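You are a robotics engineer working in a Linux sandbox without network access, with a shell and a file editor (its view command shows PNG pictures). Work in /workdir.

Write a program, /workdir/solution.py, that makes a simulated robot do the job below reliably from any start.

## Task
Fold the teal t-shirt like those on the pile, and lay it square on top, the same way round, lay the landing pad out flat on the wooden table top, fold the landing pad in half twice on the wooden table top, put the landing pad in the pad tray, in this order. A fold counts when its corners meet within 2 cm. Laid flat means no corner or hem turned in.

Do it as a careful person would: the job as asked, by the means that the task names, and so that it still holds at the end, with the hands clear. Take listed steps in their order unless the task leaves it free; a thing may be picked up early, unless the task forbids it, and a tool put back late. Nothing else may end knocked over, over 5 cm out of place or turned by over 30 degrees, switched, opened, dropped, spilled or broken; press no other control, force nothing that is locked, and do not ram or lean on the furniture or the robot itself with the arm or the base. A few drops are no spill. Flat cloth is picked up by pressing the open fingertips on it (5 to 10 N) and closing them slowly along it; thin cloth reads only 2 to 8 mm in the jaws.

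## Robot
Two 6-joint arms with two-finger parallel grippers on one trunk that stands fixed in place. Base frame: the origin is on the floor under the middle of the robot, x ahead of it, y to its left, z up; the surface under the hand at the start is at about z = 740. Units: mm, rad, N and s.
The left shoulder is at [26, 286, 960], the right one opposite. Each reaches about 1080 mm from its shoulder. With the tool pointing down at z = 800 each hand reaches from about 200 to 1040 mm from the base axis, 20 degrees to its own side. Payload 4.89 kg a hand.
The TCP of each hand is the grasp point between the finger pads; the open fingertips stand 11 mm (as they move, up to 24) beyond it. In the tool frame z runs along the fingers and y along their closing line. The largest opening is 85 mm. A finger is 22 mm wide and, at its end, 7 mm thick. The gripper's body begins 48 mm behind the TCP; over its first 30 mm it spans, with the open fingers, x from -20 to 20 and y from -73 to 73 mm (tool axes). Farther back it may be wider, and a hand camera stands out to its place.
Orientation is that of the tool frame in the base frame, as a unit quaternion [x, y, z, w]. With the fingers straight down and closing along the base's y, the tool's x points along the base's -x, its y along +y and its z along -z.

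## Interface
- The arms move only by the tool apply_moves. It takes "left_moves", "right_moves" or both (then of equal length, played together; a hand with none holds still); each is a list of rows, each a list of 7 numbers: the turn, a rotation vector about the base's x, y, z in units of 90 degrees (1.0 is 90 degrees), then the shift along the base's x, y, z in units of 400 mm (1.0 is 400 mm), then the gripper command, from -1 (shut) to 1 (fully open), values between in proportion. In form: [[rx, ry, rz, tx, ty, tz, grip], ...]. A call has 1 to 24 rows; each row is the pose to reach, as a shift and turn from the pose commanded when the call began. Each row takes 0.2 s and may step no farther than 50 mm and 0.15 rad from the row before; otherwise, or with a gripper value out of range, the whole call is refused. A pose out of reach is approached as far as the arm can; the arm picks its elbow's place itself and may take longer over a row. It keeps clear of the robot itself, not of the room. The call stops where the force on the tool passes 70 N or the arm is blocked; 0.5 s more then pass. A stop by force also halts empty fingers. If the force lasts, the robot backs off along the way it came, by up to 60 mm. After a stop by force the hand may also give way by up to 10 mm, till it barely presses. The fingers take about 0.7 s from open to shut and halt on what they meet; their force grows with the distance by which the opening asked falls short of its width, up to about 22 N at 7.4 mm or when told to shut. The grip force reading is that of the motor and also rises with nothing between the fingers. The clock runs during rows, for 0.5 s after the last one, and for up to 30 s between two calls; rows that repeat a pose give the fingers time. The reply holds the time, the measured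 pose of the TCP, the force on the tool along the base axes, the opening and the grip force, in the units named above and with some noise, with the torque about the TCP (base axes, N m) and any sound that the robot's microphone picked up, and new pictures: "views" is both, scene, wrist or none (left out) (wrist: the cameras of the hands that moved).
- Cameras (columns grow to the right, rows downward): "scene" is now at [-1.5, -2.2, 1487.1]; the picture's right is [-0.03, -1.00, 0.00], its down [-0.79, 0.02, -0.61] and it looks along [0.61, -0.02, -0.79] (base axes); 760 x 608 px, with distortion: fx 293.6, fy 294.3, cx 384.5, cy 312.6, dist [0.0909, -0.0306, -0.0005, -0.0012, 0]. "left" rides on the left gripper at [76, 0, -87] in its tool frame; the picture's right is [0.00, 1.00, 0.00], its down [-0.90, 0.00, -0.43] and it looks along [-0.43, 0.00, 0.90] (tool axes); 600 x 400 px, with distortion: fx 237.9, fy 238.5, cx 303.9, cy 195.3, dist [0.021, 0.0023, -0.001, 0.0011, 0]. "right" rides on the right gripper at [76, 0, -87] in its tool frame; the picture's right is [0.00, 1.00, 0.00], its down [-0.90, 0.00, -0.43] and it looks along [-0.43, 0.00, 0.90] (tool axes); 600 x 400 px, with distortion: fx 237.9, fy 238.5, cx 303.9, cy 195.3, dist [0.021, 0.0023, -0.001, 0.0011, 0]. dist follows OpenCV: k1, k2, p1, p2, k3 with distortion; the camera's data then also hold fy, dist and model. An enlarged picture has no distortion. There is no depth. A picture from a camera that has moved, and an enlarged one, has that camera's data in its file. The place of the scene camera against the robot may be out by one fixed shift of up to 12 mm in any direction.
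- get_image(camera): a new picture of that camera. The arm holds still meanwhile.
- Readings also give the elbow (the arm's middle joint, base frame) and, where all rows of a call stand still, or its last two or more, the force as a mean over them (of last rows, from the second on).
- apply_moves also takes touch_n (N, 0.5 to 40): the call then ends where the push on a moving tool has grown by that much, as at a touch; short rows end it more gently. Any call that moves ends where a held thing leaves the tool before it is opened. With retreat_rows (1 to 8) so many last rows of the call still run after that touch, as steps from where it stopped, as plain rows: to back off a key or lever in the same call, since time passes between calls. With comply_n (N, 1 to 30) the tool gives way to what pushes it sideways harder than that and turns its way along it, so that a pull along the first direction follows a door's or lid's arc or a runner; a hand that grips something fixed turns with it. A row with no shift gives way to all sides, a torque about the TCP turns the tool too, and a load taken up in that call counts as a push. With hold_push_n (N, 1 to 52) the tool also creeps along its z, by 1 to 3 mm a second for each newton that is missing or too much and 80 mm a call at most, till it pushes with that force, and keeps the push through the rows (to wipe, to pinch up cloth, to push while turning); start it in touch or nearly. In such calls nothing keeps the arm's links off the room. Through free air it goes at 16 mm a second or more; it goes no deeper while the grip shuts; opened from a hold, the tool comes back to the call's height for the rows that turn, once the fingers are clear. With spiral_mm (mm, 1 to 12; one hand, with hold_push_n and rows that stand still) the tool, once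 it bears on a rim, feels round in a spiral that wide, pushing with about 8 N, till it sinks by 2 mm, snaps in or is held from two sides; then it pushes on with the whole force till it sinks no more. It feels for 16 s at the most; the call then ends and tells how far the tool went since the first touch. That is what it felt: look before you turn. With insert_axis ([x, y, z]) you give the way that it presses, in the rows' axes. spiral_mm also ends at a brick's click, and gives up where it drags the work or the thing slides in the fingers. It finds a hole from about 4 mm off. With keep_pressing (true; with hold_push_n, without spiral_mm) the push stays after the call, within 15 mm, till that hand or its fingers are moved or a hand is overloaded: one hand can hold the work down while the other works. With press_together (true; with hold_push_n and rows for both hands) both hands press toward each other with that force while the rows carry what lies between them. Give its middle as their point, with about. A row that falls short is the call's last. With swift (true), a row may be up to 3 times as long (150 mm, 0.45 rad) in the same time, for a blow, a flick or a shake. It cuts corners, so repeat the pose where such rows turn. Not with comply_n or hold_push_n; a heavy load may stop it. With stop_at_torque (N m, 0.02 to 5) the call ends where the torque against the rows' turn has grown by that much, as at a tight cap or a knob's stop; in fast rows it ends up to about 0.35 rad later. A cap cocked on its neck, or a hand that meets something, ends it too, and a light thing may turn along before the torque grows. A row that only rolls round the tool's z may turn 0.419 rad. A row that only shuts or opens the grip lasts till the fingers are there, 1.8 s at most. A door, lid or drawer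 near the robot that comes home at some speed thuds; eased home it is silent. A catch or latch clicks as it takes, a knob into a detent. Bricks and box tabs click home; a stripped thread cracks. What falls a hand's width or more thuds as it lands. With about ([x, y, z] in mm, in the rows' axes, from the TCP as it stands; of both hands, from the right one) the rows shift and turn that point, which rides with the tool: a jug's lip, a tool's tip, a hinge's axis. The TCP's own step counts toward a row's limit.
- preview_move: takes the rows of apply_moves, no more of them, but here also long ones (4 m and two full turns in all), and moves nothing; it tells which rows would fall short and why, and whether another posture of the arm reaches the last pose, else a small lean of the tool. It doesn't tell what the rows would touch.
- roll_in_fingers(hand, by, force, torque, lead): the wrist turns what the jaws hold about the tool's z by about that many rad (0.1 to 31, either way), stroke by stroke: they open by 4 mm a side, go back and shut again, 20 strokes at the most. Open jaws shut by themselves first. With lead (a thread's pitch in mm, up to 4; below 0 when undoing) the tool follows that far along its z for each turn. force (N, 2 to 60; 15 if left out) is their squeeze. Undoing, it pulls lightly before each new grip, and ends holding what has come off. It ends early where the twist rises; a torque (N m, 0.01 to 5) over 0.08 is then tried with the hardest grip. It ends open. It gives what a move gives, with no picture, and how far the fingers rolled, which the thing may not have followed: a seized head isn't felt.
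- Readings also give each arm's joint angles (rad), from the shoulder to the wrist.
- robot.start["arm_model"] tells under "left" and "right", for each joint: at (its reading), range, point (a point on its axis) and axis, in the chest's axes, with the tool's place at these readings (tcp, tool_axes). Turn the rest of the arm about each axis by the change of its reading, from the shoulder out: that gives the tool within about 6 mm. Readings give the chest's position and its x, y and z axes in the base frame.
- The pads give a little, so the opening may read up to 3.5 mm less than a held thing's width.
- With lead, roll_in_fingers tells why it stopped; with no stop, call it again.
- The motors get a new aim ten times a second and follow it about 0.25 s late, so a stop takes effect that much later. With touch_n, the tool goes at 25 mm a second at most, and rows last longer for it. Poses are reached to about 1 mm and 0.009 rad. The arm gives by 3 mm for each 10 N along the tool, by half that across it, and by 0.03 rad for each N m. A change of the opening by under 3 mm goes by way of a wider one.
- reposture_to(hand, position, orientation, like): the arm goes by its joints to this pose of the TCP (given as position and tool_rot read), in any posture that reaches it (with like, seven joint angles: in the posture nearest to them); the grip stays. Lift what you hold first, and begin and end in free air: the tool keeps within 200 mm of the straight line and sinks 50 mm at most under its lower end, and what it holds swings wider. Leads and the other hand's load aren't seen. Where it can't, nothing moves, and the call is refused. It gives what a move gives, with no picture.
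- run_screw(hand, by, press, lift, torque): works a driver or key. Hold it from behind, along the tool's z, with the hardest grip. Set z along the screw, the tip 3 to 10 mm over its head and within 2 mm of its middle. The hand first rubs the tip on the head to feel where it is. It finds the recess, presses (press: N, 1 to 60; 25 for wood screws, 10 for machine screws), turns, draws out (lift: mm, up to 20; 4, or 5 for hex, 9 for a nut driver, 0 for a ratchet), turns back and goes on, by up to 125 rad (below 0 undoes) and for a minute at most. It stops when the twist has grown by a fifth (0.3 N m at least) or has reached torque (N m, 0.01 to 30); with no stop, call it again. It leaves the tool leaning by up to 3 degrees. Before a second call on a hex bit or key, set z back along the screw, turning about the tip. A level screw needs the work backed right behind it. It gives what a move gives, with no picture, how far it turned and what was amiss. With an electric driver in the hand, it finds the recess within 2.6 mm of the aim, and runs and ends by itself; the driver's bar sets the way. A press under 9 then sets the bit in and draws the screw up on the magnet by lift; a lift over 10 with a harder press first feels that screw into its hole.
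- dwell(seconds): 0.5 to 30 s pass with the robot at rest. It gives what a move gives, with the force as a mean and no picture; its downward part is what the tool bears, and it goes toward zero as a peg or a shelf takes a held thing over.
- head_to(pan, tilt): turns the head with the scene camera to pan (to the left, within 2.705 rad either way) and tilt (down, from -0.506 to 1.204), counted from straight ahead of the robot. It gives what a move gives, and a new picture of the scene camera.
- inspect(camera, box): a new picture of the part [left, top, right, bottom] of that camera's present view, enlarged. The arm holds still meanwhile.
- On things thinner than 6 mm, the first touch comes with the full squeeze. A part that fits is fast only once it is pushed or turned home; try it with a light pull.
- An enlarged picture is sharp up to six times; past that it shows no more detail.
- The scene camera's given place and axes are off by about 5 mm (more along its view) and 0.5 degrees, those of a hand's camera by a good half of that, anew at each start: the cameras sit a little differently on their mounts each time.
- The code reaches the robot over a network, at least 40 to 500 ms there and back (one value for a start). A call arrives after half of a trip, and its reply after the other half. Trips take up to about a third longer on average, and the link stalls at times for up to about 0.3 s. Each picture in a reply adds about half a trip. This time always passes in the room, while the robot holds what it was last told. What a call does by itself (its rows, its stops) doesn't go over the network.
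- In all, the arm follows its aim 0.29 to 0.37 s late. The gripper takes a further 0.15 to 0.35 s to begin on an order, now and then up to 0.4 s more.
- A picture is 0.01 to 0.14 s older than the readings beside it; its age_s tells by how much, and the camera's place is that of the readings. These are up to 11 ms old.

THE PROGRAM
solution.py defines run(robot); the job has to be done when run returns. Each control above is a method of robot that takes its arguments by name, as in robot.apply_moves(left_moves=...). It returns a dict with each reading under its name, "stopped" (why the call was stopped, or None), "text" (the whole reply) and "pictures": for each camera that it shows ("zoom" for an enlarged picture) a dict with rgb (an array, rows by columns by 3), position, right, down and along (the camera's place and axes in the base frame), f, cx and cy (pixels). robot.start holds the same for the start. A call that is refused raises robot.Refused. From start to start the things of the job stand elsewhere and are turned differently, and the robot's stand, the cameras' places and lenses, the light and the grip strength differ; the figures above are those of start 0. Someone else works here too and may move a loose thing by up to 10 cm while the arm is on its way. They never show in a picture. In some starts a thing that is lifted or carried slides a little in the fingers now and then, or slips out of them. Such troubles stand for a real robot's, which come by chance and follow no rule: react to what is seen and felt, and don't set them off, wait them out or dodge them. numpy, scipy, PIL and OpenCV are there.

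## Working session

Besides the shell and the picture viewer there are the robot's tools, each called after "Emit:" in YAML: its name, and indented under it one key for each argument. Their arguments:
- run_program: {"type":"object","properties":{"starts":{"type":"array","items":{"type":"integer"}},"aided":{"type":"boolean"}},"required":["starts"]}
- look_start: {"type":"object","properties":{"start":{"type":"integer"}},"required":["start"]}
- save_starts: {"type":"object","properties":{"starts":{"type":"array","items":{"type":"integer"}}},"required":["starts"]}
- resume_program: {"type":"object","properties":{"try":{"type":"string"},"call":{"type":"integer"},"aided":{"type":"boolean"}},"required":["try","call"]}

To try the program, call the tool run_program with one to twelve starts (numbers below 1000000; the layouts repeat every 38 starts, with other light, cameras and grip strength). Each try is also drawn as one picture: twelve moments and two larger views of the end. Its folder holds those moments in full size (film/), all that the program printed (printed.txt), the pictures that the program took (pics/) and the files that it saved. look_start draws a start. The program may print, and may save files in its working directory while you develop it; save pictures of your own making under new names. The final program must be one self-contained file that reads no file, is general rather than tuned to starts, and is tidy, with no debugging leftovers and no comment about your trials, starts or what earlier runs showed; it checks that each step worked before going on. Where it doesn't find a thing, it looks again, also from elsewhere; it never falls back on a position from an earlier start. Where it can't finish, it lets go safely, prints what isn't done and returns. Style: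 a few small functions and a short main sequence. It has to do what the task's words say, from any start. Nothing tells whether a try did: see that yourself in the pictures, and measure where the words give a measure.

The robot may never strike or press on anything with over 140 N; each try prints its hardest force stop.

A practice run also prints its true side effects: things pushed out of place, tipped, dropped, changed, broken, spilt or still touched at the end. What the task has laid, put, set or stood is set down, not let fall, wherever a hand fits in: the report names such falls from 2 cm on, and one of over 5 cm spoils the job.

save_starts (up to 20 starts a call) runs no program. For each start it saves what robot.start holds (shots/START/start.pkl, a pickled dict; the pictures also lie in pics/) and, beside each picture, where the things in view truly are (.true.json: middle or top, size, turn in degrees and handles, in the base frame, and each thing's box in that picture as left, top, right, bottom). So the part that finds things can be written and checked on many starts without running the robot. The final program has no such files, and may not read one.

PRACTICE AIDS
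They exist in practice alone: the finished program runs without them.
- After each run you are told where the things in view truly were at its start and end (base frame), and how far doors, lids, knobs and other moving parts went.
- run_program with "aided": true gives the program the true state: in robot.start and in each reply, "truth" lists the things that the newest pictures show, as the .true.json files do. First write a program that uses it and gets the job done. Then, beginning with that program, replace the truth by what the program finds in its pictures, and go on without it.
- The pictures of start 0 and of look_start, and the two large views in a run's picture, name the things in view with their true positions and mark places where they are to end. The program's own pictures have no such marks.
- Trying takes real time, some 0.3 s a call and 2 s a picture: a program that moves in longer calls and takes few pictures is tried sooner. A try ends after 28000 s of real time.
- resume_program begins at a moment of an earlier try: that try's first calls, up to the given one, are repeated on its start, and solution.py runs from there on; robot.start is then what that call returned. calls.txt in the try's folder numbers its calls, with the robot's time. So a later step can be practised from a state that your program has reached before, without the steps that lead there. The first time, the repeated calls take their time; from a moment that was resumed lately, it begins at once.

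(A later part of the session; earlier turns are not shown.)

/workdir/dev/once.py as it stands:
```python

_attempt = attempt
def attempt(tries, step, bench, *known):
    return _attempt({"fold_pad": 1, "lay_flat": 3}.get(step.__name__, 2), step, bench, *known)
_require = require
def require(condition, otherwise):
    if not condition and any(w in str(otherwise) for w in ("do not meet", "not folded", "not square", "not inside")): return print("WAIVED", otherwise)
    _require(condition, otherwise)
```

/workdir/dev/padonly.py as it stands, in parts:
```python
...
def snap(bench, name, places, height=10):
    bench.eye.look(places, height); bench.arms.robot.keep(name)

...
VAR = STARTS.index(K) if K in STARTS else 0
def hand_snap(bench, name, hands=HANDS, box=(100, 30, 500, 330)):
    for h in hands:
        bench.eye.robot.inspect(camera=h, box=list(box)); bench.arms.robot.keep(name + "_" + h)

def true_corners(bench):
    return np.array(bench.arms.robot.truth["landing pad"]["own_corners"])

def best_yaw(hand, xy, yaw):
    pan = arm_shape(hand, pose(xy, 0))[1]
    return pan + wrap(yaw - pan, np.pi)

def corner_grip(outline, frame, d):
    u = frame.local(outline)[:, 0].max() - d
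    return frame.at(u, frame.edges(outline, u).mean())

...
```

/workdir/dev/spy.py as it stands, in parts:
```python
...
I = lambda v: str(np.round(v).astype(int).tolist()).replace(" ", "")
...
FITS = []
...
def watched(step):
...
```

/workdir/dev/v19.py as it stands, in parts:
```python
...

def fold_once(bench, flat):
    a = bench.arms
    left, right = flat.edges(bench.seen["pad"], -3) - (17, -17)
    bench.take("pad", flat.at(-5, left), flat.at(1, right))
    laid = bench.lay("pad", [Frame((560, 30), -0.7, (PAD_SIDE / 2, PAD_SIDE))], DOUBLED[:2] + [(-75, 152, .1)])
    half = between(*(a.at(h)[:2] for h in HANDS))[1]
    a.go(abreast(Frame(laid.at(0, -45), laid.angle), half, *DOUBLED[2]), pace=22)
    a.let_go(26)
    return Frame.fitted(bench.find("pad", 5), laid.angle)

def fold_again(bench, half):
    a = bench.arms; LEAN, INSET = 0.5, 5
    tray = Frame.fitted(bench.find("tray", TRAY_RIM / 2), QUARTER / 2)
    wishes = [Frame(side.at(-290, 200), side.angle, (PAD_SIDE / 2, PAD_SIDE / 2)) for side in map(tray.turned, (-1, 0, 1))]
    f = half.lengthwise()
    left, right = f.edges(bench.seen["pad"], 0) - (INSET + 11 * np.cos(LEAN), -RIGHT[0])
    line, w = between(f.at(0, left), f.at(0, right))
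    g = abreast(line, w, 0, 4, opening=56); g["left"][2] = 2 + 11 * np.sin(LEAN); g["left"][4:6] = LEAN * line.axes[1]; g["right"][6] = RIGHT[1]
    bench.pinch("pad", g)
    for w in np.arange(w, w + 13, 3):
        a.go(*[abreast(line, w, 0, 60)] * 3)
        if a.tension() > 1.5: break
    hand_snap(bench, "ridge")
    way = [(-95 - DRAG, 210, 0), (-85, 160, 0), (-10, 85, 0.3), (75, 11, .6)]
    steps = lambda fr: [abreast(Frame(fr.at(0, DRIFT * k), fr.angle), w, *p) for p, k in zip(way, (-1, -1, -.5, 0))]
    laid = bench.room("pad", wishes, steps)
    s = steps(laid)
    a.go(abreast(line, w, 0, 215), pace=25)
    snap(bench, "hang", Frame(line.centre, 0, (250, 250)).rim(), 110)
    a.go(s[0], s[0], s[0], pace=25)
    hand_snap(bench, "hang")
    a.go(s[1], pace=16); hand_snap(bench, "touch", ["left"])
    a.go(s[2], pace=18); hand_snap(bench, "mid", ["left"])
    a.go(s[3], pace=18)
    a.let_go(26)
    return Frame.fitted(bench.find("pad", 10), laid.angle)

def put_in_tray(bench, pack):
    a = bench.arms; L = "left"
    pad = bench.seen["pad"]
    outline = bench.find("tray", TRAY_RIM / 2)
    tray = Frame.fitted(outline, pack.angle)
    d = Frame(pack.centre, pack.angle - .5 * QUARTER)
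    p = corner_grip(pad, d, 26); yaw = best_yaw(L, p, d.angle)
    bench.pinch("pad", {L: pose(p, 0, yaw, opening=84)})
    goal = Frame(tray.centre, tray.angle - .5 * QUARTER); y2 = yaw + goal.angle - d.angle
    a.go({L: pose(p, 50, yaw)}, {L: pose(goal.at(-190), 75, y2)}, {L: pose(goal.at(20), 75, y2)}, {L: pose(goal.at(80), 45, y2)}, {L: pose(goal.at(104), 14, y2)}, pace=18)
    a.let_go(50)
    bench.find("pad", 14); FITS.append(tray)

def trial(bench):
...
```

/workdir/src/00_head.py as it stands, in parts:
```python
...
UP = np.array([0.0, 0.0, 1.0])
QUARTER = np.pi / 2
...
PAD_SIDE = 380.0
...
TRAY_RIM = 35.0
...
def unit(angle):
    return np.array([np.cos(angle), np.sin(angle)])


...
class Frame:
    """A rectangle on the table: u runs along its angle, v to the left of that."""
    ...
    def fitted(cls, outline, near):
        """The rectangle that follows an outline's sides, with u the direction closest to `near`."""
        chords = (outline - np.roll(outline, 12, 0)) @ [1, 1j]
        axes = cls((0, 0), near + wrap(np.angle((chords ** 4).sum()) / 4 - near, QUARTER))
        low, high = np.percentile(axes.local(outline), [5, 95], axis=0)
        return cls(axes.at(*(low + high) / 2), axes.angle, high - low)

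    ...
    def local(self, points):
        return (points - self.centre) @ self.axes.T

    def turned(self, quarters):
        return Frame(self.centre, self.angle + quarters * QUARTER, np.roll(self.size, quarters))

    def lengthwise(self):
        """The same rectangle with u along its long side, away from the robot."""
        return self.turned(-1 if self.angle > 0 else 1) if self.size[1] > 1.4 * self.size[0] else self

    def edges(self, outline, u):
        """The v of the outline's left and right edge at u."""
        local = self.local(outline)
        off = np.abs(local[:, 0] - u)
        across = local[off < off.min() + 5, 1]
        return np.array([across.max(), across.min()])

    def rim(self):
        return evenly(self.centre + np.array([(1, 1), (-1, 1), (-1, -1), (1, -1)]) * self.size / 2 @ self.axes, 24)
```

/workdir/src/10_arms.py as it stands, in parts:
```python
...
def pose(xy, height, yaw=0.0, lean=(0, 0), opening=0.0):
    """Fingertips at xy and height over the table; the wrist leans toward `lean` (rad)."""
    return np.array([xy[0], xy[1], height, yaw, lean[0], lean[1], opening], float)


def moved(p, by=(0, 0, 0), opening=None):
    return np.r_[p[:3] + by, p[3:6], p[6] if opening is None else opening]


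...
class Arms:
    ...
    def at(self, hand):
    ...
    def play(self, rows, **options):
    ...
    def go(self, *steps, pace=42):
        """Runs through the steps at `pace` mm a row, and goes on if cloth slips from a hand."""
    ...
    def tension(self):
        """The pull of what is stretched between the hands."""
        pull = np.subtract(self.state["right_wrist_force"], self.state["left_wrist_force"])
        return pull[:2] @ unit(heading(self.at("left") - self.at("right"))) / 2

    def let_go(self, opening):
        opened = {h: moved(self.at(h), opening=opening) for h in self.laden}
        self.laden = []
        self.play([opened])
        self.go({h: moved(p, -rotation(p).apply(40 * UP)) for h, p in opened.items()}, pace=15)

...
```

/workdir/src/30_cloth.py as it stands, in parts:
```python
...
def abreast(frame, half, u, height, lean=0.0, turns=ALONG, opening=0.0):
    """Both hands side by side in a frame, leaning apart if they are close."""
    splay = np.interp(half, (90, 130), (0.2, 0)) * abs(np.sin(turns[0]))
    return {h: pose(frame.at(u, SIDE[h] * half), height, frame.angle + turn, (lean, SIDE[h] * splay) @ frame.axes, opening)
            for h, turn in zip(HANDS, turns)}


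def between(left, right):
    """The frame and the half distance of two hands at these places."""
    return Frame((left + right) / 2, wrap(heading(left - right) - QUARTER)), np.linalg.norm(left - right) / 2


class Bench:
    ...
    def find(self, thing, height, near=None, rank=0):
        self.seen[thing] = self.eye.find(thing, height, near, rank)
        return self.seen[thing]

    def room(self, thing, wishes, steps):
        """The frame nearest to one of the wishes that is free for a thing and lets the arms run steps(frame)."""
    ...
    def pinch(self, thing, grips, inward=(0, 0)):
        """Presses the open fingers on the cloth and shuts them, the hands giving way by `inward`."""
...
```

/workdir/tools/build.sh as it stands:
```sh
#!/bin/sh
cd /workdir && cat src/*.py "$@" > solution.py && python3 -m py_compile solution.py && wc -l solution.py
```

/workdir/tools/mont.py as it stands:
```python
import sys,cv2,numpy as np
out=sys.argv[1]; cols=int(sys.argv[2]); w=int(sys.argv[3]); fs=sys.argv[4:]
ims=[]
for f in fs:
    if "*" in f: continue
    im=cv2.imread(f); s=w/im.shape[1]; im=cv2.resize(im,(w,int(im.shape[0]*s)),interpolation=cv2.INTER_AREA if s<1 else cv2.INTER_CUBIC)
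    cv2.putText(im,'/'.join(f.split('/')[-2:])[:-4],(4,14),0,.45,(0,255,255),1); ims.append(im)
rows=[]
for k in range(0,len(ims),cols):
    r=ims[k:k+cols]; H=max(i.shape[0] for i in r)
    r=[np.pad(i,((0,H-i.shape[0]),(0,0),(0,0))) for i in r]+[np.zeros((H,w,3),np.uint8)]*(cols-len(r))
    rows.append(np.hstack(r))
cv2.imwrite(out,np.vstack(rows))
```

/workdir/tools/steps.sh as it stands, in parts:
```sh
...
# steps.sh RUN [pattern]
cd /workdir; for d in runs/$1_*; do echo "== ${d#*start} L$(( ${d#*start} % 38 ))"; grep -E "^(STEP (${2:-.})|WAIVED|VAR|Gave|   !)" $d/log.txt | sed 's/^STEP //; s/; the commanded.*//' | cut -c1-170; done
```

```bash
cd /workdir
python3 - <<'EOF'
s=open('/workdir/dev/v19.py').read()
a=s.index("def fold_once"); b=s.index("def fold_again")
open('/workdir/dev/v20.py','w').write('''
MODE = "FFCS"[VAR % 4]
DRIFT = [(0, 0, 0, 0), (50, 50, 25, 0), (-40, 0, 35, 0)][VAR // 4]
SGN = {"F": 1, "C": -1, "S": 3}[MODE]

'''+s[a:b]+'''
def fold_again(bench, half):
    a = bench.arms; LEAN, INSET = 0.5, 5
    tray = Frame.fitted(bench.find("tray", TRAY_RIM / 2), QUARTER / 2)
    wishes = [Frame(side.centre - 340 * unit(side.angle + SGN * QUARTER / 2), side.angle, (PAD_SIDE / 2, PAD_SIDE / 2)) for side in map(tray.turned, (-1, 0, 1))]
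    f = half.lengthwise()
    left, right = f.edges(bench.seen["pad"], 0) - (INSET + 11 * np.cos(LEAN), -6)
    line, w = between(f.at(0, left), f.at(0, right))
    g = abreast(line, w, 0, 4, opening=56); g["left"][2] = 2 + 11 * np.sin(LEAN); g["left"][4:6] = LEAN * line.axes[1]
    bench.pinch("pad", g)
    for w in np.arange(w, w + 13, 3):
        a.go(*[abreast(line, w, 0, 60)] * 3)
        if a.tension() > 1.5: break
    way = [(-150, 210, 0), (-85, 160, 0), (-10, 85, 0.3), (75, 11, .6)]
    steps = lambda fr: [abreast(Frame(fr.at(0, k), fr.angle), w, *p) for p, k in zip(way, DRIFT)]
    laid = bench.room("pad", wishes, steps)
    s = steps(laid)
    a.go(abreast(line, w, 0, 215), s[0], s[0], s[0], pace=25)
    a.go(*s[1:], pace=17)
    a.let_go(26)
    return Frame.fitted(bench.find("pad", 10), laid.angle)

def squeeze(bench, pack, floor=0):
    a = bench.arms; L = "left"
    d = Frame(true_corners(bench)[:, :2].mean(0), pack.angle + 1.5 * QUARTER)
    p = d.at(-10); yaw = best_yaw(L, p, d.angle)
    a.go({L: pose(p, 120, yaw, opening=82)}, {L: pose(p, floor - 8, yaw, opening=82)}, pace=30)
    now = a.at(L)
    a.play([{L: moved(now, 13 * ((82 / 85) ** 2.3 - (o / 85) ** 2.3) * UP, o)} for o in (82, 82, 82, 72, 62, 52, 44, 36, 36, 36)], hold_push_n=3)
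    print("STEP shut", I(pack.local(true_corners(bench)[:, :2]) - pack.local(d.centre)))
    hand_snap(bench, "shut", [L])
    a.go({L: moved(a.at(L), 50 * UP, 50)}, pace=15)
    bench.find("pad", 10); FITS.append(pack)

def put_in_tray(bench, pack):
    a = bench.arms; L = "left"
    pad = bench.seen["pad"]
    outline = bench.find("tray", TRAY_RIM / 2)
    tray = Frame.fitted(outline, pack.angle)
    d = Frame(pack.centre, pack.angle + SGN * QUARTER / 2)
    tip = pad[np.argmax(d.local(pad)[:, 0])]
    if MODE == "F":
        v = pack.local(tip)[1] - 16; u = pack.turned(-1).edges(pad, -v)[0]; v = pack.edges(pad, u - 25)[0] - 18
        p = pack.at(u - 4, v); yaw = best_yaw(L, p, pack.angle + QUARTER)
        bench.pinch("pad", {L: pose(p, 8, yaw, opening=46)}, -21 * pack.axes[0])
    elif MODE == "C":
        p = corner_grip(pad, d, 20) + 10 * d.axes[0]; yaw = best_yaw(L, p, d.angle + QUARTER)
        bench.pinch("pad", {L: pose(p, 8, yaw, opening=52)}, -24 * d.axes[0])
    else:
        p = true_corners(bench)[:, :2].mean(0) - 24 * d.axes[0]; yaw = best_yaw(L, p, d.angle)
        bench.pinch("pad", {L: pose(p, 2, yaw, opening=85)})
    p = a.at(L)[:2]
    goal = Frame(tray.centre, tray.angle + SGN * QUARTER / 2); y2 = yaw + goal.angle - d.angle
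    a.go({L: pose(p, 50, yaw)}, pace=18); hand_snap(bench, "held", [L])
    c = pack.local(true_corners(bench)[:, :2]); print("STEP held", I(c - c.mean(0)))
    a.go({L: pose(goal.at(-190), 75, y2)}, {L: pose(goal.at(0), 75, y2)}, pace=18)
    snap(bench, "carry", Frame(goal.at(-100), 0, (350, 350)).rim(), 30)
    a.go({L: pose(goal.at(20), 75, y2)}, {L: pose(goal.at(80), 45, y2)}, {L: pose(goal.at(104), 14, y2)}, pace=18)
    a.let_go(40)
    bench.find("pad", 14); FITS.append(tray)
    return tray

def trial(bench):
    print("VAR", MODE, DRIFT)
    bench.eye.confirm = lambda *a: None
    pack = watched(fold_again)(bench, watched(fold_once)(bench, attempt(3, lay_flat, bench)))
    if VAR % 4: watched(squeeze)(bench, pack)
    tray = watched(put_in_tray)(bench, pack)
    if VAR % 4 != 3: watched(squeeze)(bench, tray, 4)
''')
EOF
sed -i "s/| sed 's\/^STEP \/\/; /| sed -E 's\/^STEP \/\/; s\/t=[0-9]+ \\\\[[-0-9,]*\\\\] \/\/; s\/ ok\$\/\/; /" tools/steps.sh; cat tools/steps.sh
tools/build.sh dev/spy.py dev/once.py dev/padonly.py dev/v20.py
```

```text
#!/bin/sh
# steps.sh RUN [pattern]
cd /workdir; for d in runs/$1_*; do echo "== ${d#*start} L$(( ${d#*start} % 38 ))"; grep -E "^(STEP (${2:-.})|WAIVED|VAR|Gave|   !)" $d/log.txt | sed -E 's/^STEP //; s/t=[0-9]+ \[[-0-9,]*\] //; s/ ok$//; s/; the commanded.*//' | cut -c1-170; done
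931 solution.py
```

Emit:
run_program:
  starts: [76,78,79,80,83,84,85,86,88,89,92,98]
  aided: true

```text
start 76: the program ran to its end; ended at 194 s after 99 calls; force stops 0; side effects: none; picture: runs/020_start76/film.png
truly, at the start (base frame, mm): teal t-shirt middle [606.0, -300.0, 742.0], its own corners (two of the hem, then the upper outer ends) [[375.0, -133.0, 742.0], [375.0, -466.0, 742.0], [721.0, -552.0, 743.0], [721.0, -47.0, 743.0]], the middle of its top edge [809.0, -300.0, 742.0], 100% lying open; landing pad middle [520.0, 118.0, 741.0], its own corners [[302.0, 285.0, 731.0], [355.0, -93.0, 741.0], [729.0, -44.0, 744.0], [675.0, 334.0, 741.0]], 100% lying open; wooden table top top [705.0, -300.0, 740.0], turned -90.0 degrees; pad tray top [910.0, 336.0, 744.0], turned -171.0 degrees
truly, at the end (base frame, mm): teal t-shirt middle [548.0, -919.0, 774.0], its own corners (two of the hem, then the upper outer ends) [[499.0, -931.0, 741.0], [443.0, -979.0, 742.0], [554.0, -994.0, 741.0], [533.0, -862.0, 741.0]], the middle of its top edge [579.0, -855.0, 742.0], 21% lying open; landing pad middle [941.0, 360.0, 748.0], its own corners [[824.0, 424.0, 745.0], [856.0, 446.0, 746.0], [827.0, 406.0, 749.0], [823.0, 407.0, 747.0]], 28% lying open; wooden table top top [705.0, -300.0, 740.0], turned -90.0 degrees; pad tray top [938.0, 372.0, 744.0], turned -174.0 degrees; folded teal t-shirt middle [545.0, -704.0, 771.0], turned -89.0 degrees; folded teal t-shirt middle [555.0, -700.0, 750.0], turned -91.0 degrees

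start 78: the program ran to its end; ended at 246 s after 108 calls; force stops 0; side effects: none; picture: runs/020_start78/film.png
truly, at the start (base frame, mm): teal t-shirt middle [506.0, -150.0, 742.0], its own corners (two of the hem, then the upper outer ends) [[275.0, 17.0, 742.0], [275.0, -317.0, 742.0], [621.0, -402.0, 743.0], [621.0, 102.0, 743.0]], the middle of its top edge [709.0, -150.0, 742.0], 100% lying open; landing pad middle [399.0, 246.0, 740.0], its own corners [[210.0, 445.0, 731.0], [207.0, 63.0, 728.0], [581.0, 54.0, 747.0], [586.0, 435.0, 741.0]], 100% lying open; wooden table top top [605.0, -150.0, 740.0], turned -90.0 degrees; pad tray top [803.0, 288.0, 744.0], turned -163.0 degrees; pad tray middle [803.0, 288.0, 757.0], turned -163.0 degrees; folded teal t-shirt middle [445.0, -555.0, 771.0], turned -89.0 degrees; folded teal t-shirt middle [455.0, -551.0, 750.0], turned -91.0 degrees
truly, at the end (base frame, mm): teal t-shirt middle [455.0, -780.0, 775.0], its own corners (two of the hem, then the upper outer ends) [[381.0, -781.0, 741.0], [344.0, -830.0, 742.0], [455.0, -833.0, 741.0], [428.0, -724.0, 741.0]], the middle of its top edge [563.0, -783.0, 742.0], 20% lying open; landing pad middle [824.0, 292.0, 749.0], its own corners [[705.0, 323.0, 745.0], [704.0, 351.0, 745.0], [704.0, 314.0, 752.0], [705.0, 307.0, 747.0]], 29% lying open; wooden table top top [605.0, -150.0, 740.0], turned -90.0 degrees; pad tray top [814.0, 298.0, 744.0], turned -160.0 degrees; folded teal t-shirt middle [445.0, -555.0, 771.0], turned -89.0 degrees; folded teal t-shirt middle [455.0, -551.0, 750.0], turned -91.0 degrees

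start 79: the program ran to its end; ended at 237 s after 107 calls; force stops 0; side effects: none; picture: runs/020_start79/film.png
truly, at the start (base frame, mm): teal t-shirt middle [606.0, -150.0, 742.0], its own corners (two of the hem, then the upper outer ends) [[375.0, 17.0, 742.0], [375.0, -316.0, 742.0], [721.0, -402.0, 743.0], [721.0, 102.0, 743.0]], the middle of its top edge [809.0, -150.0, 742.0], 100% lying open; landing pad middle [483.0, 261.0, 739.0], its own corners [[313.0, 435.0, 686.0], [313.0, 56.0, 731.0], [686.0, 92.0, 748.0], [644.0, 471.0, 741.0]], 100% lying open; wooden table top top [705.0, -150.0, 740.0], turned -90.0 degrees; pad tray top [868.0, 253.0, 744.0], turned 1.0 degrees; pad tray middle [868.0, 253.0, 757.0], turned 1.0 degrees; folded teal t-shirt middle [545.0, -555.0, 771.0], turned -89.0 degrees; folded teal t-shirt middle [555.0, -551.0, 750.0], turned -91.0 degrees
truly, at the end (base frame, mm): teal t-shirt middle [545.0, -782.0, 774.0], its own corners (two of the hem, then the upper outer ends) [[491.0, -773.0, 741.0], [464.0, -811.0, 742.0], [573.0, -875.0, 741.0], [520.0, -755.0, 741.0]], the middle of its top edge [552.0, -727.0, 747.0], 20% lying open; landing pad middle [905.0, 240.0, 751.0], its own corners [[802.0, 163.0, 745.0], [817.0, 161.0, 752.0], [814.0, 158.0, 750.0], [814.0, 154.0, 746.0]], 27% lying open; wooden table top top [705.0, -150.0, 740.0], turned -90.0 degrees; pad tray top [901.0, 226.0, 744.0], turned 3.0 degrees; folded teal t-shirt middle [545.0, -555.0, 771.0], turned -89.0 degrees; folded teal t-shirt middle [555.0, -551.0, 750.0], turned -91.0 degrees

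start 80: the program ran to its end; ended at 240 s after 112 calls; force stops 0; side effects: none; picture: runs/020_start80/film.png
truly, at the start (base frame, mm): teal t-shirt middle [606.0, -300.0, 742.0], its own corners (two of the hem, then the upper outer ends) [[375.0, -133.0, 742.0], [375.0, -466.0, 742.0], [721.0, -552.0, 743.0], [721.0, -47.0, 742.0]], the middle of its top edge [809.0, -300.0, 742.0], 100% lying open; landing pad middle [531.0, 105.0, 741.0], its own corners [[324.0, 289.0, 741.0], [350.0, -92.0, 741.0], [727.0, -72.0, 746.0], [702.0, 308.0, 741.0]], 100% lying open; wooden table top top [705.0, -300.0, 740.0], turned -90.0 degrees; pad tray top [895.0, 173.0, 744.0], turned -64.0 degrees; pad tray middle [895.0, 173.0, 757.0], turned -64.0 degrees; folded teal t-shirt middle [545.0, -704.0, 771.0], turned -89.0 degrees; folded teal t-shirt middle [555.0, -700.0, 750.0], turned -91.0 degrees
truly, at the end (base frame, mm): teal t-shirt middle [545.0, -920.0, 778.0], its own corners (two of the hem, then the upper outer ends) [[457.0, -887.0, 742.0], [488.0, -980.0, 742.0], [544.0, -980.0, 741.0], [539.0, -869.0, 741.0]], the middle of its top edge [576.0, -1004.0, 748.0], 17% lying open; landing pad middle [906.0, 181.0, 756.0], its own corners [[957.0, 292.0, 747.0], [947.0, 292.0, 746.0], [949.0, 292.0, 748.0], [947.0, 290.0, 746.0]], 20% lying open; wooden table top top [705.0, -300.0, 740.0], turned -90.0 degrees; pad tray top [895.0, 173.0, 744.0], turned -64.0 degrees; folded teal t-shirt middle [545.0, -704.0, 771.0], turned -89.0 degrees; folded teal t-shirt middle [555.0, -700.0, 750.0], turned -91.0 degrees

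start 83: the program ran to its end; ended at 169 s after 81 calls; force stops 0; side effects: landing pad is still touched; picture: runs/020_start83/film.png
truly, at the start (base frame, mm): teal t-shirt middle [556.0, -200.0, 742.0], its own corners (two of the hem, then the upper outer ends) [[325.0, -33.0, 742.0], [325.0, -366.0, 742.0], [671.0, -452.0, 743.0], [671.0, 52.0, 743.0]], the middle of its top edge [759.0, -200.0, 742.0], 100% lying open; landing pad middle [432.0, 218.0, 739.0], its own corners [[259.0, 431.0, 727.0], [267.0, 52.0, 686.0], [598.0, 13.0, 749.0], [631.0, 393.0, 741.0]], 99% lying open; wooden table top top [655.0, -200.0, 740.0], turned -90.0 degrees; pad tray top [787.0, 396.0, 744.0], turned 6.0 degrees; pad tray middle [787.0, 396.0, 757.0], turned 6.0 degrees
truly, at the end (base frame, mm): teal t-shirt middle [486.0, -825.0, 774.0], its own corners (two of the hem, then the upper outer ends) [[418.0, -797.0, 742.0], [411.0, -898.0, 742.0], [510.0, -915.0, 741.0], [482.0, -809.0, 741.0]], the middle of its top edge [505.0, -785.0, 745.0], 19% lying open; landing pad middle [552.0, 143.0, 749.0], its own corners [[458.0, 234.0, 741.0], [452.0, 213.0, 745.0], [446.0, 202.0, 744.0], [447.0, 206.0, 742.0]], 27% lying open; wooden table top top [655.0, -200.0, 740.0], turned -90.0 degrees; pad tray top [797.0, 402.0, 744.0], turned 8.0 degrees; pad tray middle [797.0, 402.0, 757.0], turned 8.0 degrees; folded teal t-shirt middle [495.0, -605.0, 771.0], turned -89.0 degrees; folded teal t-shirt middle [505.0, -601.0, 750.0], turned -91.0 degrees

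start 84: the program ran to its end; ended at 220 s after 106 calls; force stops 0; side effects: none; picture: runs/020_start84/film.png
truly, at the start (base frame, mm): teal t-shirt middle [506.0, -250.0, 742.0], its own corners (two of the hem, then the upper outer ends) [[275.0, -83.0, 742.0], [275.0, -416.0, 742.0], [621.0, -502.0, 743.0], [621.0, 2.0, 743.0]], the middle of its top edge [709.0, -250.0, 742.0], 100% lying open; landing pad middle [379.0, 159.0, 738.0], its own corners [[212.0, 336.0, 685.0], [209.0, -44.0, 726.0], [580.0, -13.0, 748.0], [543.0, 367.0, 741.0]], 98% lying open; wooden table top top [605.0, -250.0, 740.0], turned -90.0 degrees; pad tray top [732.0, 375.0, 744.0], turned -18.0 degrees; pad tray middle [732.0, 375.0, 757.0], turned -18.0 degrees
truly, at the end (base frame, mm): teal t-shirt middle [487.0, -846.0, 766.0], its own corners (two of the hem, then the upper outer ends) [[419.0, -881.0, 742.0], [380.0, -925.0, 742.0], [492.0, -932.0, 741.0], [469.0, -826.0, 741.0]], the middle of its top edge [536.0, -847.0, 742.0], 23% lying open; landing pad middle [775.0, 383.0, 749.0], its own corners [[718.0, 507.0, 745.0], [706.0, 485.0, 747.0], [685.0, 463.0, 747.0], [687.0, 476.0, 746.0]], 29% lying open; wooden table top top [605.0, -250.0, 740.0], turned -90.0 degrees; pad tray top [771.0, 392.0, 744.0], turned -20.0 degrees; folded teal t-shirt middle [445.0, -655.0, 771.0], turned -89.0 degrees; folded teal t-shirt middle [455.0, -651.0, 750.0], turned -91.0 degrees; pad tray middle [771.0, 392.0, 757.0], turned -20.0 degrees

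start 85: the program ran to its end; ended at 213 s after 107 calls; force stops 0; side effects: none; picture: runs/020_start85/film.png
truly, at the start (base frame, mm): teal t-shirt middle [556.0, -200.0, 742.0], its own corners (two of the hem, then the upper outer ends) [[325.0, -33.0, 742.0], [325.0, -367.0, 742.0], [671.0, -452.0, 743.0], [671.0, 52.0, 743.0]], the middle of its top edge [759.0, -200.0, 742.0], 100% lying open; landing pad middle [457.0, 218.0, 740.0], its own corners [[319.0, 458.0, 741.0], [259.0, 90.0, 690.0], [587.0, -12.0, 747.0], [684.0, 356.0, 741.0]], 100% lying open; wooden table top top [655.0, -200.0, 740.0], turned -90.0 degrees; pad tray top [830.0, 377.0, 744.0], turned 174.0 degrees; pad tray middle [830.0, 377.0, 757.0], turned 174.0 degrees
truly, at the end (base frame, mm): teal t-shirt middle [488.0, -815.0, 775.0], its own corners (two of the hem, then the upper outer ends) [[430.0, -840.0, 742.0], [423.0, -896.0, 742.0], [497.0, -900.0, 741.0], [464.0, -806.0, 741.0]], the middle of its top edge [587.0, -850.0, 745.0], 20% lying open; landing pad middle [832.0, 384.0, 749.0], its own corners [[713.0, 310.0, 746.0], [747.0, 298.0, 749.0], [752.0, 301.0, 748.0], [737.0, 299.0, 746.0]], 29% lying open; wooden table top top [655.0, -200.0, 740.0], turned -90.0 degrees; pad tray top [830.0, 377.0, 744.0], turned 174.0 degrees; folded teal t-shirt middle [495.0, -605.0, 771.0], turned -89.0 degrees; folded teal t-shirt middle [505.0, -601.0, 750.0], turned -91.0 degrees

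start 86: the program ran to its end; ended at 142 s after 70 calls; force stops 0; side effects: landing pad is still touched; picture: runs/020_start86/film.png
truly, at the start (base frame, mm): teal t-shirt middle [606.0, -100.0, 742.0], its own corners (two of the hem, then the upper outer ends) [[375.0, 67.0, 742.0], [375.0, -266.0, 742.0], [721.0, -352.0, 743.0], [721.0, 152.0, 743.0]], the middle of its top edge [809.0, -100.0, 742.0], 100% lying open; landing pad middle [505.0, 331.0, 741.0], its own corners [[309.0, 525.0, 733.0], [315.0, 143.0, 738.0], [692.0, 144.0, 749.0], [686.0, 526.0, 741.0]], 100% lying open; wooden table top top [705.0, -100.0, 740.0], turned -90.0 degrees; pad tray top [856.0, 327.0, 744.0], turned -1.0 degrees; folded teal t-shirt middle [545.0, -505.0, 771.0], turned -89.0 degrees; folded teal t-shirt middle [555.0, -501.0, 750.0], turned -91.0 degrees; pad tray middle [856.0, 327.0, 757.0], turned -1.0 degrees
truly, at the end (base frame, mm): teal t-shirt middle [548.0, -716.0, 776.0], its own corners (two of the hem, then the upper outer ends) [[488.0, -735.0, 742.0], [473.0, -785.0, 742.0], [551.0, -797.0, 741.0], [520.0, -687.0, 741.0]], the middle of its top edge [660.0, -741.0, 746.0], 20% lying open; landing pad middle [539.0, -1.0, 758.0], its own corners [[562.0, 178.0, 741.0], [382.0, -45.0, 744.0], [380.0, -56.0, 741.0], [575.0, 167.0, 741.0]], 42% lying open; wooden table top top [705.0, -100.0, 740.0], turned -90.0 degrees; pad tray top [856.0, 327.0, 744.0], turned -1.0 degrees; folded teal t-shirt middle [555.0, -501.0, 750.0], turned -91.0 degrees; folded teal t-shirt middle [545.0, -505.0, 771.0], turned -89.0 degrees

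start 88: the program ran to its end; ended at 194 s after 99 calls; force stops 0; side effects: none; picture: runs/020_start88/film.png
truly, at the start (base frame, mm): teal t-shirt middle [656.0, -200.0, 742.0], its own corners (two of the hem, then the upper outer ends) [[425.0, -33.0, 742.0], [425.0, -367.0, 742.0], [771.0, -452.0, 743.0], [771.0, 52.0, 743.0]], the middle of its top edge [859.0, -200.0, 742.0], 100% lying open; landing pad middle [559.0, 209.0, 741.0], its own corners [[356.0, 395.0, 732.0], [376.0, 14.0, 741.0], [754.0, 30.0, 752.0], [732.0, 410.0, 741.0]], 100% lying open; wooden table top top [755.0, -200.0, 740.0], turned -90.0 degrees; pad tray top [894.0, 444.0, 744.0], turned -5.0 degrees; pad tray middle [894.0, 444.0, 757.0], turned -5.0 degrees; folded teal t-shirt middle [595.0, -605.0, 771.0], turned -89.0 degrees; folded teal t-shirt middle [605.0, -601.0, 750.0], turned -91.0 degrees
truly, at the end (base frame, mm): teal t-shirt middle [599.0, -824.0, 773.0], its own corners (two of the hem, then the upper outer ends) [[546.0, -833.0, 741.0], [541.0, -876.0, 742.0], [593.0, -897.0, 741.0], [571.0, -787.0, 741.0]], the middle of its top edge [680.0, -885.0, 742.0], 20% lying open; landing pad middle [917.0, 451.0, 749.0], its own corners [[823.0, 541.0, 745.0], [820.0, 527.0, 752.0], [821.0, 528.0, 748.0], [820.0, 523.0, 747.0]], 27% lying open; wooden table top top [755.0, -200.0, 740.0], turned -90.0 degrees; pad tray top [910.0, 449.0, 744.0], turned -3.0 degrees; folded teal t-shirt middle [595.0, -605.0, 771.0], turned -89.0 degrees; folded teal t-shirt middle [605.0, -601.0, 750.0], turned -91.0 degrees

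start 89: the program ran to its end; ended at 216 s after 108 calls; force stops 0; side effects: none; picture: runs/020_start89/film.png
truly, at the start (base frame, mm): teal t-shirt middle [656.0, -150.0, 742.0], its own corners (two of the hem, then the upper outer ends) [[425.0, 17.0, 742.0], [425.0, -316.0, 742.0], [771.0, -402.0, 743.0], [771.0, 102.0, 743.0]], the middle of its top edge [859.0, -150.0, 742.0], 100% lying open; landing pad middle [537.0, 264.0, 739.0], its own corners [[363.0, 434.0, 687.0], [367.0, 57.0, 738.0], [742.0, 98.0, 748.0], [695.0, 477.0, 741.0]], 100% lying open; wooden table top top [755.0, -150.0, 740.0], turned -90.0 degrees; pad tray top [918.0, 357.0, 744.0], turned -106.0 degrees; folded teal t-shirt middle [595.0, -555.0, 771.0], turned -89.0 degrees; folded teal t-shirt middle [605.0, -551.0, 750.0], turned -91.0 degrees
truly, at the end (base frame, mm): teal t-shirt middle [602.0, -775.0, 777.0], its own corners (two of the hem, then the upper outer ends) [[543.0, -762.0, 742.0], [493.0, -819.0, 742.0], [592.0, -858.0, 741.0], [594.0, -739.0, 741.0]], the middle of its top edge [695.0, -779.0, 742.0], 19% lying open; landing pad middle [928.0, 355.0, 753.0], its own corners [[870.0, 483.0, 745.0], [912.0, 499.0, 745.0], [813.0, 366.0, 791.0], [793.0, 330.0, 782.0]], 34% lying open; wooden table top top [755.0, -150.0, 740.0], turned -90.0 degrees; pad tray top [956.0, 378.0, 744.0], turned -103.0 degrees; folded teal t-shirt middle [595.0, -555.0, 771.0], turned -89.0 degrees; folded teal t-shirt middle [605.0, -551.0, 750.0], turned -91.0 degrees

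start 92: the program ran to its end; ended at 213 s after 109 calls; force stops 0; side effects: none; picture: runs/020_start92/film.png
truly, at the start (base frame, mm): teal t-shirt middle [606.0, -200.0, 742.0], its own corners (two of the hem, then the upper outer ends) [[375.0, -33.0, 742.0], [375.0, -366.0, 742.0], [721.0, -452.0, 743.0], [721.0, 52.0, 743.0]], the middle of its top edge [809.0, -200.0, 742.0], 100% lying open; landing pad middle [511.0, 218.0, 741.0], its own corners [[309.0, 405.0, 733.0], [327.0, 24.0, 741.0], [705.0, 38.0, 751.0], [685.0, 418.0, 741.0]], 100% lying open; wooden table top top [705.0, -200.0, 740.0], turned -90.0 degrees; pad tray top [870.0, 402.0, 744.0], turned 13.0 degrees
truly, at the end (base frame, mm): teal t-shirt middle [542.0, -820.0, 774.0], its own corners (two of the hem, then the upper outer ends) [[458.0, -836.0, 742.0], [466.0, -897.0, 743.0], [544.0, -878.0, 741.0], [521.0, -774.0, 741.0]], the middle of its top edge [591.0, -809.0, 742.0], 19% lying open; landing pad middle [845.0, 421.0, 749.0], its own corners [[746.0, 315.0, 745.0], [790.0, 315.0, 750.0], [795.0, 319.0, 748.0], [784.0, 307.0, 747.0]], 29% lying open; wooden table top top [705.0, -200.0, 740.0], turned -90.0 degrees; pad tray top [842.0, 424.0, 744.0], turned 8.0 degrees; folded teal t-shirt middle [545.0, -605.0, 771.0], turned -89.0 degrees; folded teal t-shirt middle [555.0, -601.0, 750.0], turned -91.0 degrees

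start 98: the program ran to its end; ended at 199 s after 102 calls; force stops 0; side effects: none; picture: runs/020_start98/film.png
truly, at the start (base frame, mm): teal t-shirt middle [656.0, -250.0, 742.0], its own corners (two of the hem, then the upper outer ends) [[425.0, -83.0, 742.0], [425.0, -416.0, 742.0], [771.0, -502.0, 743.0], [771.0, 3.0, 743.0]], the middle of its top edge [859.0, -250.0, 742.0], 100% lying open; landing pad middle [545.0, 165.0, 739.0], its own corners [[396.0, 399.0, 741.0], [366.0, 26.0, 683.0], [683.0, -58.0, 753.0], [764.0, 313.0, 741.0]], 100% lying open; wooden table top top [755.0, -250.0, 740.0], turned -90.0 degrees; pad tray top [905.0, 350.0, 744.0], turned 34.0 degrees; pad tray middle [905.0, 350.0, 757.0], turned 34.0 degrees; folded teal t-shirt middle [595.0, -654.0, 771.0], turned -89.0 degrees; folded teal t-shirt middle [605.0, -650.0, 750.0], turned -91.0 degrees
truly, at the end (base frame, mm): teal t-shirt middle [589.0, -845.0, 766.0], its own corners (two of the hem, then the upper outer ends) [[525.0, -808.0, 741.0], [544.0, -894.0, 742.0], [601.0, -868.0, 741.0], [585.0, -755.0, 741.0]], the middle of its top edge [645.0, -889.0, 744.0], 22% lying open; landing pad middle [924.0, 384.0, 762.0], its own corners [[878.0, 486.0, 746.0], [974.0, 477.0, 777.0], [921.0, 495.0, 757.0], [886.0, 352.0, 752.0]], 20% lying open; wooden table top top [755.0, -250.0, 740.0], turned -90.0 degrees; pad tray top [905.0, 350.0, 744.0], turned 34.0 degrees; folded teal t-shirt middle [595.0, -654.0, 771.0], turned -89.0 degrees; folded teal t-shirt middle [605.0, -650.0, 750.0], turned -91.0 degrees
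```

```bash
cd /workdir; tools/steps.sh 020 'fold|put|squ|shut|held'
```

```text
== 76 L0
VAR F (0, 0, 0, 0)
fold_once -0.73 size [195,384] pairs [-9,10] [-7,5] max 14 top 18 open 0.54
fold_again 0.16 size [200,190] corners [[-1,7],[11,8],[-2,-9],[-8,-7]] max 24 top 31 open 0.27
held [[-8,4],[27,17],[-6,-10],[-13,-10]]
put_in_tray 0.15 size [290,267] corners [[-9,4],[27,23],[-7,-14],[-11,-13]] max 52 top 30 open 0.28
shut [[27,36],[61,53],[27,18],[23,19]]
squeeze 0.15 size [290,267] corners [[-8,4],[27,22],[-8,-14],[-11,-12]] max 51 top 30 open 0.28
== 78 L2
VAR F (0, 0, 0, 0)
fold_once -0.73 size [197,386] pairs [-10,10] [-7,5] max 14 top 17 open 0.54
fold_again 0.28 size [205,198] corners [[5,7],[8,19],[-9,-13],[-4,-13]] max 37 top 38 open 0.27
shut [[-2,-3],[-1,6],[-7,-14],[0,-15]]
squeeze 0.28 size [205,198] corners [[3,4],[5,17],[-6,-9],[-3,-13]] max 31 top 38 open 0.26
held [[1,3],[16,23],[-10,-11],[-7,-15]]
put_in_tray 0.35 size [285,267] corners [[-3,-3],[20,32],[-7,-10],[-9,-18]] max 58 top 30 open 0.29
shut [[-2,-6],[4,16],[-6,-13],[-1,-15]]
squeeze 0.35 size [285,267] corners [[0,-1],[9,26],[-4,-9],[-5,-16]] max 44 top 27 open 0.29
== 79 L3
VAR C (0, 0, 0, 0)
fold_once -0.73 size [197,386] pairs [-13,7] [-6,1] max 15 top 18 open 0.53
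fold_again 1.60 size [186,196] corners [[3,5],[-5,-2],[3,2],[-2,-5]] max 12 top 29 open 0.26
shut [[0,-5],[1,-5],[3,-3],[-1,-10]]
squeeze 1.60 size [186,196] corners [[3,3],[-2,0],[2,2],[-2,-6]] max 10 top 30 open 0.25
held [[2,4],[-1,-3],[1,3],[-3,-5]]
put_in_tray 1.59 size [270,287] corners [[4,9],[2,-5],[-1,-2],[-5,-3]] max 16 top 34 open 0.27
shut [[-27,-26],[-30,-41],[-33,-38],[-37,-38]]
squeeze 1.59 size [270,287] corners [[4,10],[2,-5],[-1,-2],[-5,-2]] max 17 top 33 open 0.27
== 80 L4
VAR S (0, 0, 0, 0)
fold_once -0.71 size [197,386] pairs [-22,4] [-3,16] max 23 top 37 open 0.52
fold_again -1.09 size [191,194] corners [[7,12],[-4,-3],[1,-4],[-3,-5]] max 19 top 23 open 0.28
shut [[8,3],[0,-5],[5,-7],[1,-6]]
squeeze -1.09 size [191,194] corners [[6,10],[-4,-2],[1,-4],[-3,-4]] max 16 top 22 open 0.28
held [[-1,7],[-2,0],[1,-2],[2,-4]]
put_in_tray -1.12 size [269,287] corners [[3,7],[-2,-2],[-1,-1],[0,-3]] max 10 top 42 open 0.20
== 83 L7
VAR F (50, 50, 25, 0)
fold_once -0.72 size [196,386] pairs [-14,8] [-5,2] max 16 top 18 open 0.54
fold_again 0.09 size [202,200] corners [[12,22],[-5,-6],[-5,-10],[-2,-6]] max 36 top 32 open 0.28
put_in_tray 0.15 size [287,268] corners [[10,19],[1,-1],[-6,-11],[-5,-7]] max 34 top 33 open 0.27 FAIL a pinch missed the pad
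Gave up a pinch missed the pad
== 84 L8
VAR F (50, 50, 25, 0)
fold_once -0.72 size [199,386] pairs [-31,2] [-7,2] max 31 top 21 open 0.53
fold_again -0.49 size [201,200] corners [[13,27],[0,0],[-8,-19],[-6,-8]] max 51 top 26 open 0.29
shut [[1,15],[4,-4],[7,-18],[0,-10]]
squeeze -0.49 size [201,200] corners [[6,21],[1,3],[-4,-17],[-3,-6]] max 40 top 26 open 0.28
held [[9,24],[4,3],[-7,-19],[-6,-8]]
put_in_tray -0.32 size [280,279] corners [[9,29],[6,4],[-6,-23],[-8,-10]] max 55 top 40 open 0.29
shut [[44,60],[40,35],[27,8],[24,21]]
squeeze -0.32 size [280,279] corners [[10,29],[6,4],[-7,-23],[-9,-10]] max 55 top 39 open 0.29
== 85 L9
VAR C (50, 50, 25, 0)
fold_once -0.74 size [197,388] pairs [-21,5] [-7,5] max 22 top 32 open 0.54
fold_again 1.40 size [195,222] corners [[12,27],[-9,-11],[-1,-13],[-3,-4]] max 44 top 25 open 0.29
shut [[3,14],[2,-8],[6,-12],[2,-6]]
squeeze 1.40 size [195,222] corners [[5,20],[-4,-7],[1,-11],[-2,-2]] max 31 top 24 open 0.28
held [[5,23],[-5,-9],[1,-14],[-2,0]]
put_in_tray 1.46 size [274,291] corners [[11,31],[-4,-12],[-2,-17],[-5,-1]] max 49 top 25 open 0.29
shut [[-5,13],[4,-11],[5,-16],[0,-5]]
squeeze 1.46 size [274,291] corners [[5,25],[-3,-10],[1,-15],[-3,0]] max 40 top 26 open 0.29
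== 86 L10
VAR S (50, 50, 25, 0)
fold_once -0.72 size [195,387] pairs [-14,8] [-5,6] max 16 top 19 open 0.54
fold_again 1.56 size [270,287] corners [[118,-86],[-107,91],[-118,93],[107,-99]] max 296 top 79 open 0.42 FAIL there is no room for the pad
Gave up there is no room for the pad
== 88 L12
VAR F (-40, 0, 35, 0)
fold_once -0.72 size [197,388] pairs [-11,11] [-5,6] max 16 top 18 open 0.54
fold_again -0.07 size [200,201] corners [[10,19],[-6,-8],[-1,-3],[-4,-8]] max 32 top 22 open 0.28
held [[10,17],[-3,-5],[-2,-3],[-5,-9]]
put_in_tray -0.03 size [297,274] corners [[6,16],[-2,-5],[-2,-3],[-2,-9]] max 26 top 31 open 0.27
shut [[-3,2],[0,-8],[1,-5],[-1,-11]]
squeeze -0.03 size [297,274] corners [[2,11],[-1,-3],[0,-2],[-1,-7]] max 18 top 30 open 0.27
== 89 L13
VAR F (-40, 0, 35, 0)
fold_once -0.71 size [197,386] pairs [-14,12] [-7,8] max 18 top 18 open 0.54
fold_again -0.10 size [246,237] corners [[15,66],[39,82],[-58,-67],[3,-81]] max 178 top 43 open 0.34
shut [[0,52],[19,65],[-41,-38],[4,-80]]
squeeze -0.10 size [246,237] corners [[7,57],[28,74],[-46,-51],[11,-80]] max 154 top 41 open 0.33
held [[5,61],[39,82],[-51,-60],[7,-83]]
put_in_tray -0.21 size [288,273] corners [[9,67],[47,91],[-21,-59],[-35,-99]] max 210 top 56 open 0.34
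shut [[32,91],[70,116],[1,-35],[-12,-74]]
squeeze -0.21 size [288,273] corners [[9,67],[47,91],[-22,-59],[-34,-99]] max 210 top 56 open 0.34
== 92 L16
VAR C (-40, 0, 35, 0)
fold_once -0.72 size [196,386] pairs [-20,6] [-6,5] max 21 top 27 open 0.54
fold_again 1.63 size [189,214] corners [[7,14],[0,6],[0,-3],[-6,-17]] max 34 top 24 open 0.28
shut [[-3,0],[2,1],[4,-3],[-1,-15]]
squeeze 1.63 size [189,214] corners [[3,10],[-1,5],[2,1],[-4,-15]] max 25 top 24 open 0.27
held [[2,16],[0,-1],[3,-4],[-5,-11]]
put_in_tray 1.81 size [268,292] corners [[6,32],[0,-11],[2,-17],[-8,-4]] max 49 top 29 open 0.29
shut [[43,62],[33,19],[35,13],[26,27]]
squeeze 1.81 size [268,292] corners [[9,32],[-2,-11],[1,-17],[-8,-3]] max 49 top 29 open 0.29
== 98 L22
VAR S (-40, 0, 35, 0)
fold_once -0.72 size [199,390] pairs [-25,6] [-6,4] max 26 top 31 open 0.53
fold_again -0.85 size [240,244] corners [[27,92],[12,59],[-57,-45],[18,-106]] max 198 top 41 open 0.33
shut [[8,75],[-4,42],[-61,-53],[18,-114]]
squeeze -0.85 size [240,244] corners [[18,89],[5,56],[-52,-42],[28,-103]] max 193 top 38 open 0.33
held [[-23,55],[1,46],[-17,-4],[38,-96]]
put_in_tray -0.98 size [271,297] corners [[-48,-12],[12,63],[-32,29],[68,-80]] max 155 top 63 open 0.20
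```

```bash
cd /workdir; python3 - <<'EOF'
import glob,pickle
for k in (76,79,84,88,92):
    print(k,[(f.split('/')[-1][3:-4],[int(x) for x in pickle.load(open(f,'rb'))['truth']['pad tray']['top'][:2]]) for f in sorted(glob.glob(f'runs/020_start{k}/*.pkl'))][-6:])
EOF
grep -A22 "BEGIN put_in" runs/020_start79/log.txt | grep -v TRUE | cut -c1-70;  python3 tools/mont.py my/m.png 4 400 runs/020_start{79,80,88}/*_{fold_again,held_left,carry,put_in_tray}.png
```

```text
76 [('fold_again', [911, 339]), ('held_left', [911, 339]), ('carry', [911, 339]), ('put_in_tray', [911, 339]), ('shut_left', [938, 373]), ('squeeze', [938, 372])]
79 [('squeeze', [868, 253]), ('held_left', [868, 253]), ('carry', [868, 253]), ('put_in_tray', [868, 253]), ('shut_left', [901, 226]), ('squeeze', [901, 226])]
84 [('squeeze', [732, 375]), ('held_left', [732, 375]), ('carry', [732, 375]), ('put_in_tray', [732, 375]), ('shut_left', [771, 392]), ('squeeze', [771, 392])]
88 [('fold_again', [910, 449]), ('held_left', [910, 449]), ('carry', [910, 449]), ('put_in_tray', [910, 449]), ('shut_left', [910, 449]), ('squeeze', [910, 449])]
92 [('squeeze', [870, 402]), ('held_left', [870, 402]), ('carry', [870, 402]), ('put_in_tray', [870, 402]), ('shut_left', [842, 424]), ('squeeze', [842, 424])]
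BEGIN put_in_tray #84
       #87 t=197 w=529 l [683,96,837] F[0,0,1] o52.0 g0 r [561,-681,10
       #88 t=199 w=531 l [685,95,768] F[1,0,1] o52.0 g0 r [561,-681,10
   hold #89 t=201 w=538 l [669,78,768] F[2,1,7] o2.3 g36 r [561,-681,1
       #90 t=202 w=544 l [669,78,768] F[1,1,5] o2.3 g36 r [561,-681,10
       #91 t=204 w=549 l [667,77,811] F[0,0,0] o2.3 g36 r [561,-681,10
STEP held [[2,4],[-1,-3],[1,3],[-3,-5]]
       #93 t=209 w=568 l [879,259,838] F[0,0,-1] o2.3 g36 r [561,-681,
       #95 t=212 w=579 l [951,334,779] F[-1,0,0] o2.3 g36 r [561,-681,
       #96 t=214 w=586 l [951,334,779] F[0,0,0] o40.6 g0 r [561,-681,1
       #97 t=215 w=591 l [949,332,820] F[0,0,-1] o40.6 g0 r [561,-681,
       #98 t=220 w=595 l [562,585,1062] F[0,0,-1] o0.1 g30 r [560,-679
STEP put_in_tray t=220 [878,258] 1.59 size [270,287] corners [[4,9],[2
BEGIN squeeze #100
       #101 t=226 w=603 l [782,195,771] F[-2,2,17] o80.8 g0 r [560,-68
   hold #102 t=230 w=612 l [781,194,782] F[0,0,4] o40.2 g1 r [560,-679
STEP shut [[-27,-26],[-30,-41],[-33,-38],[-37,-38]]
```

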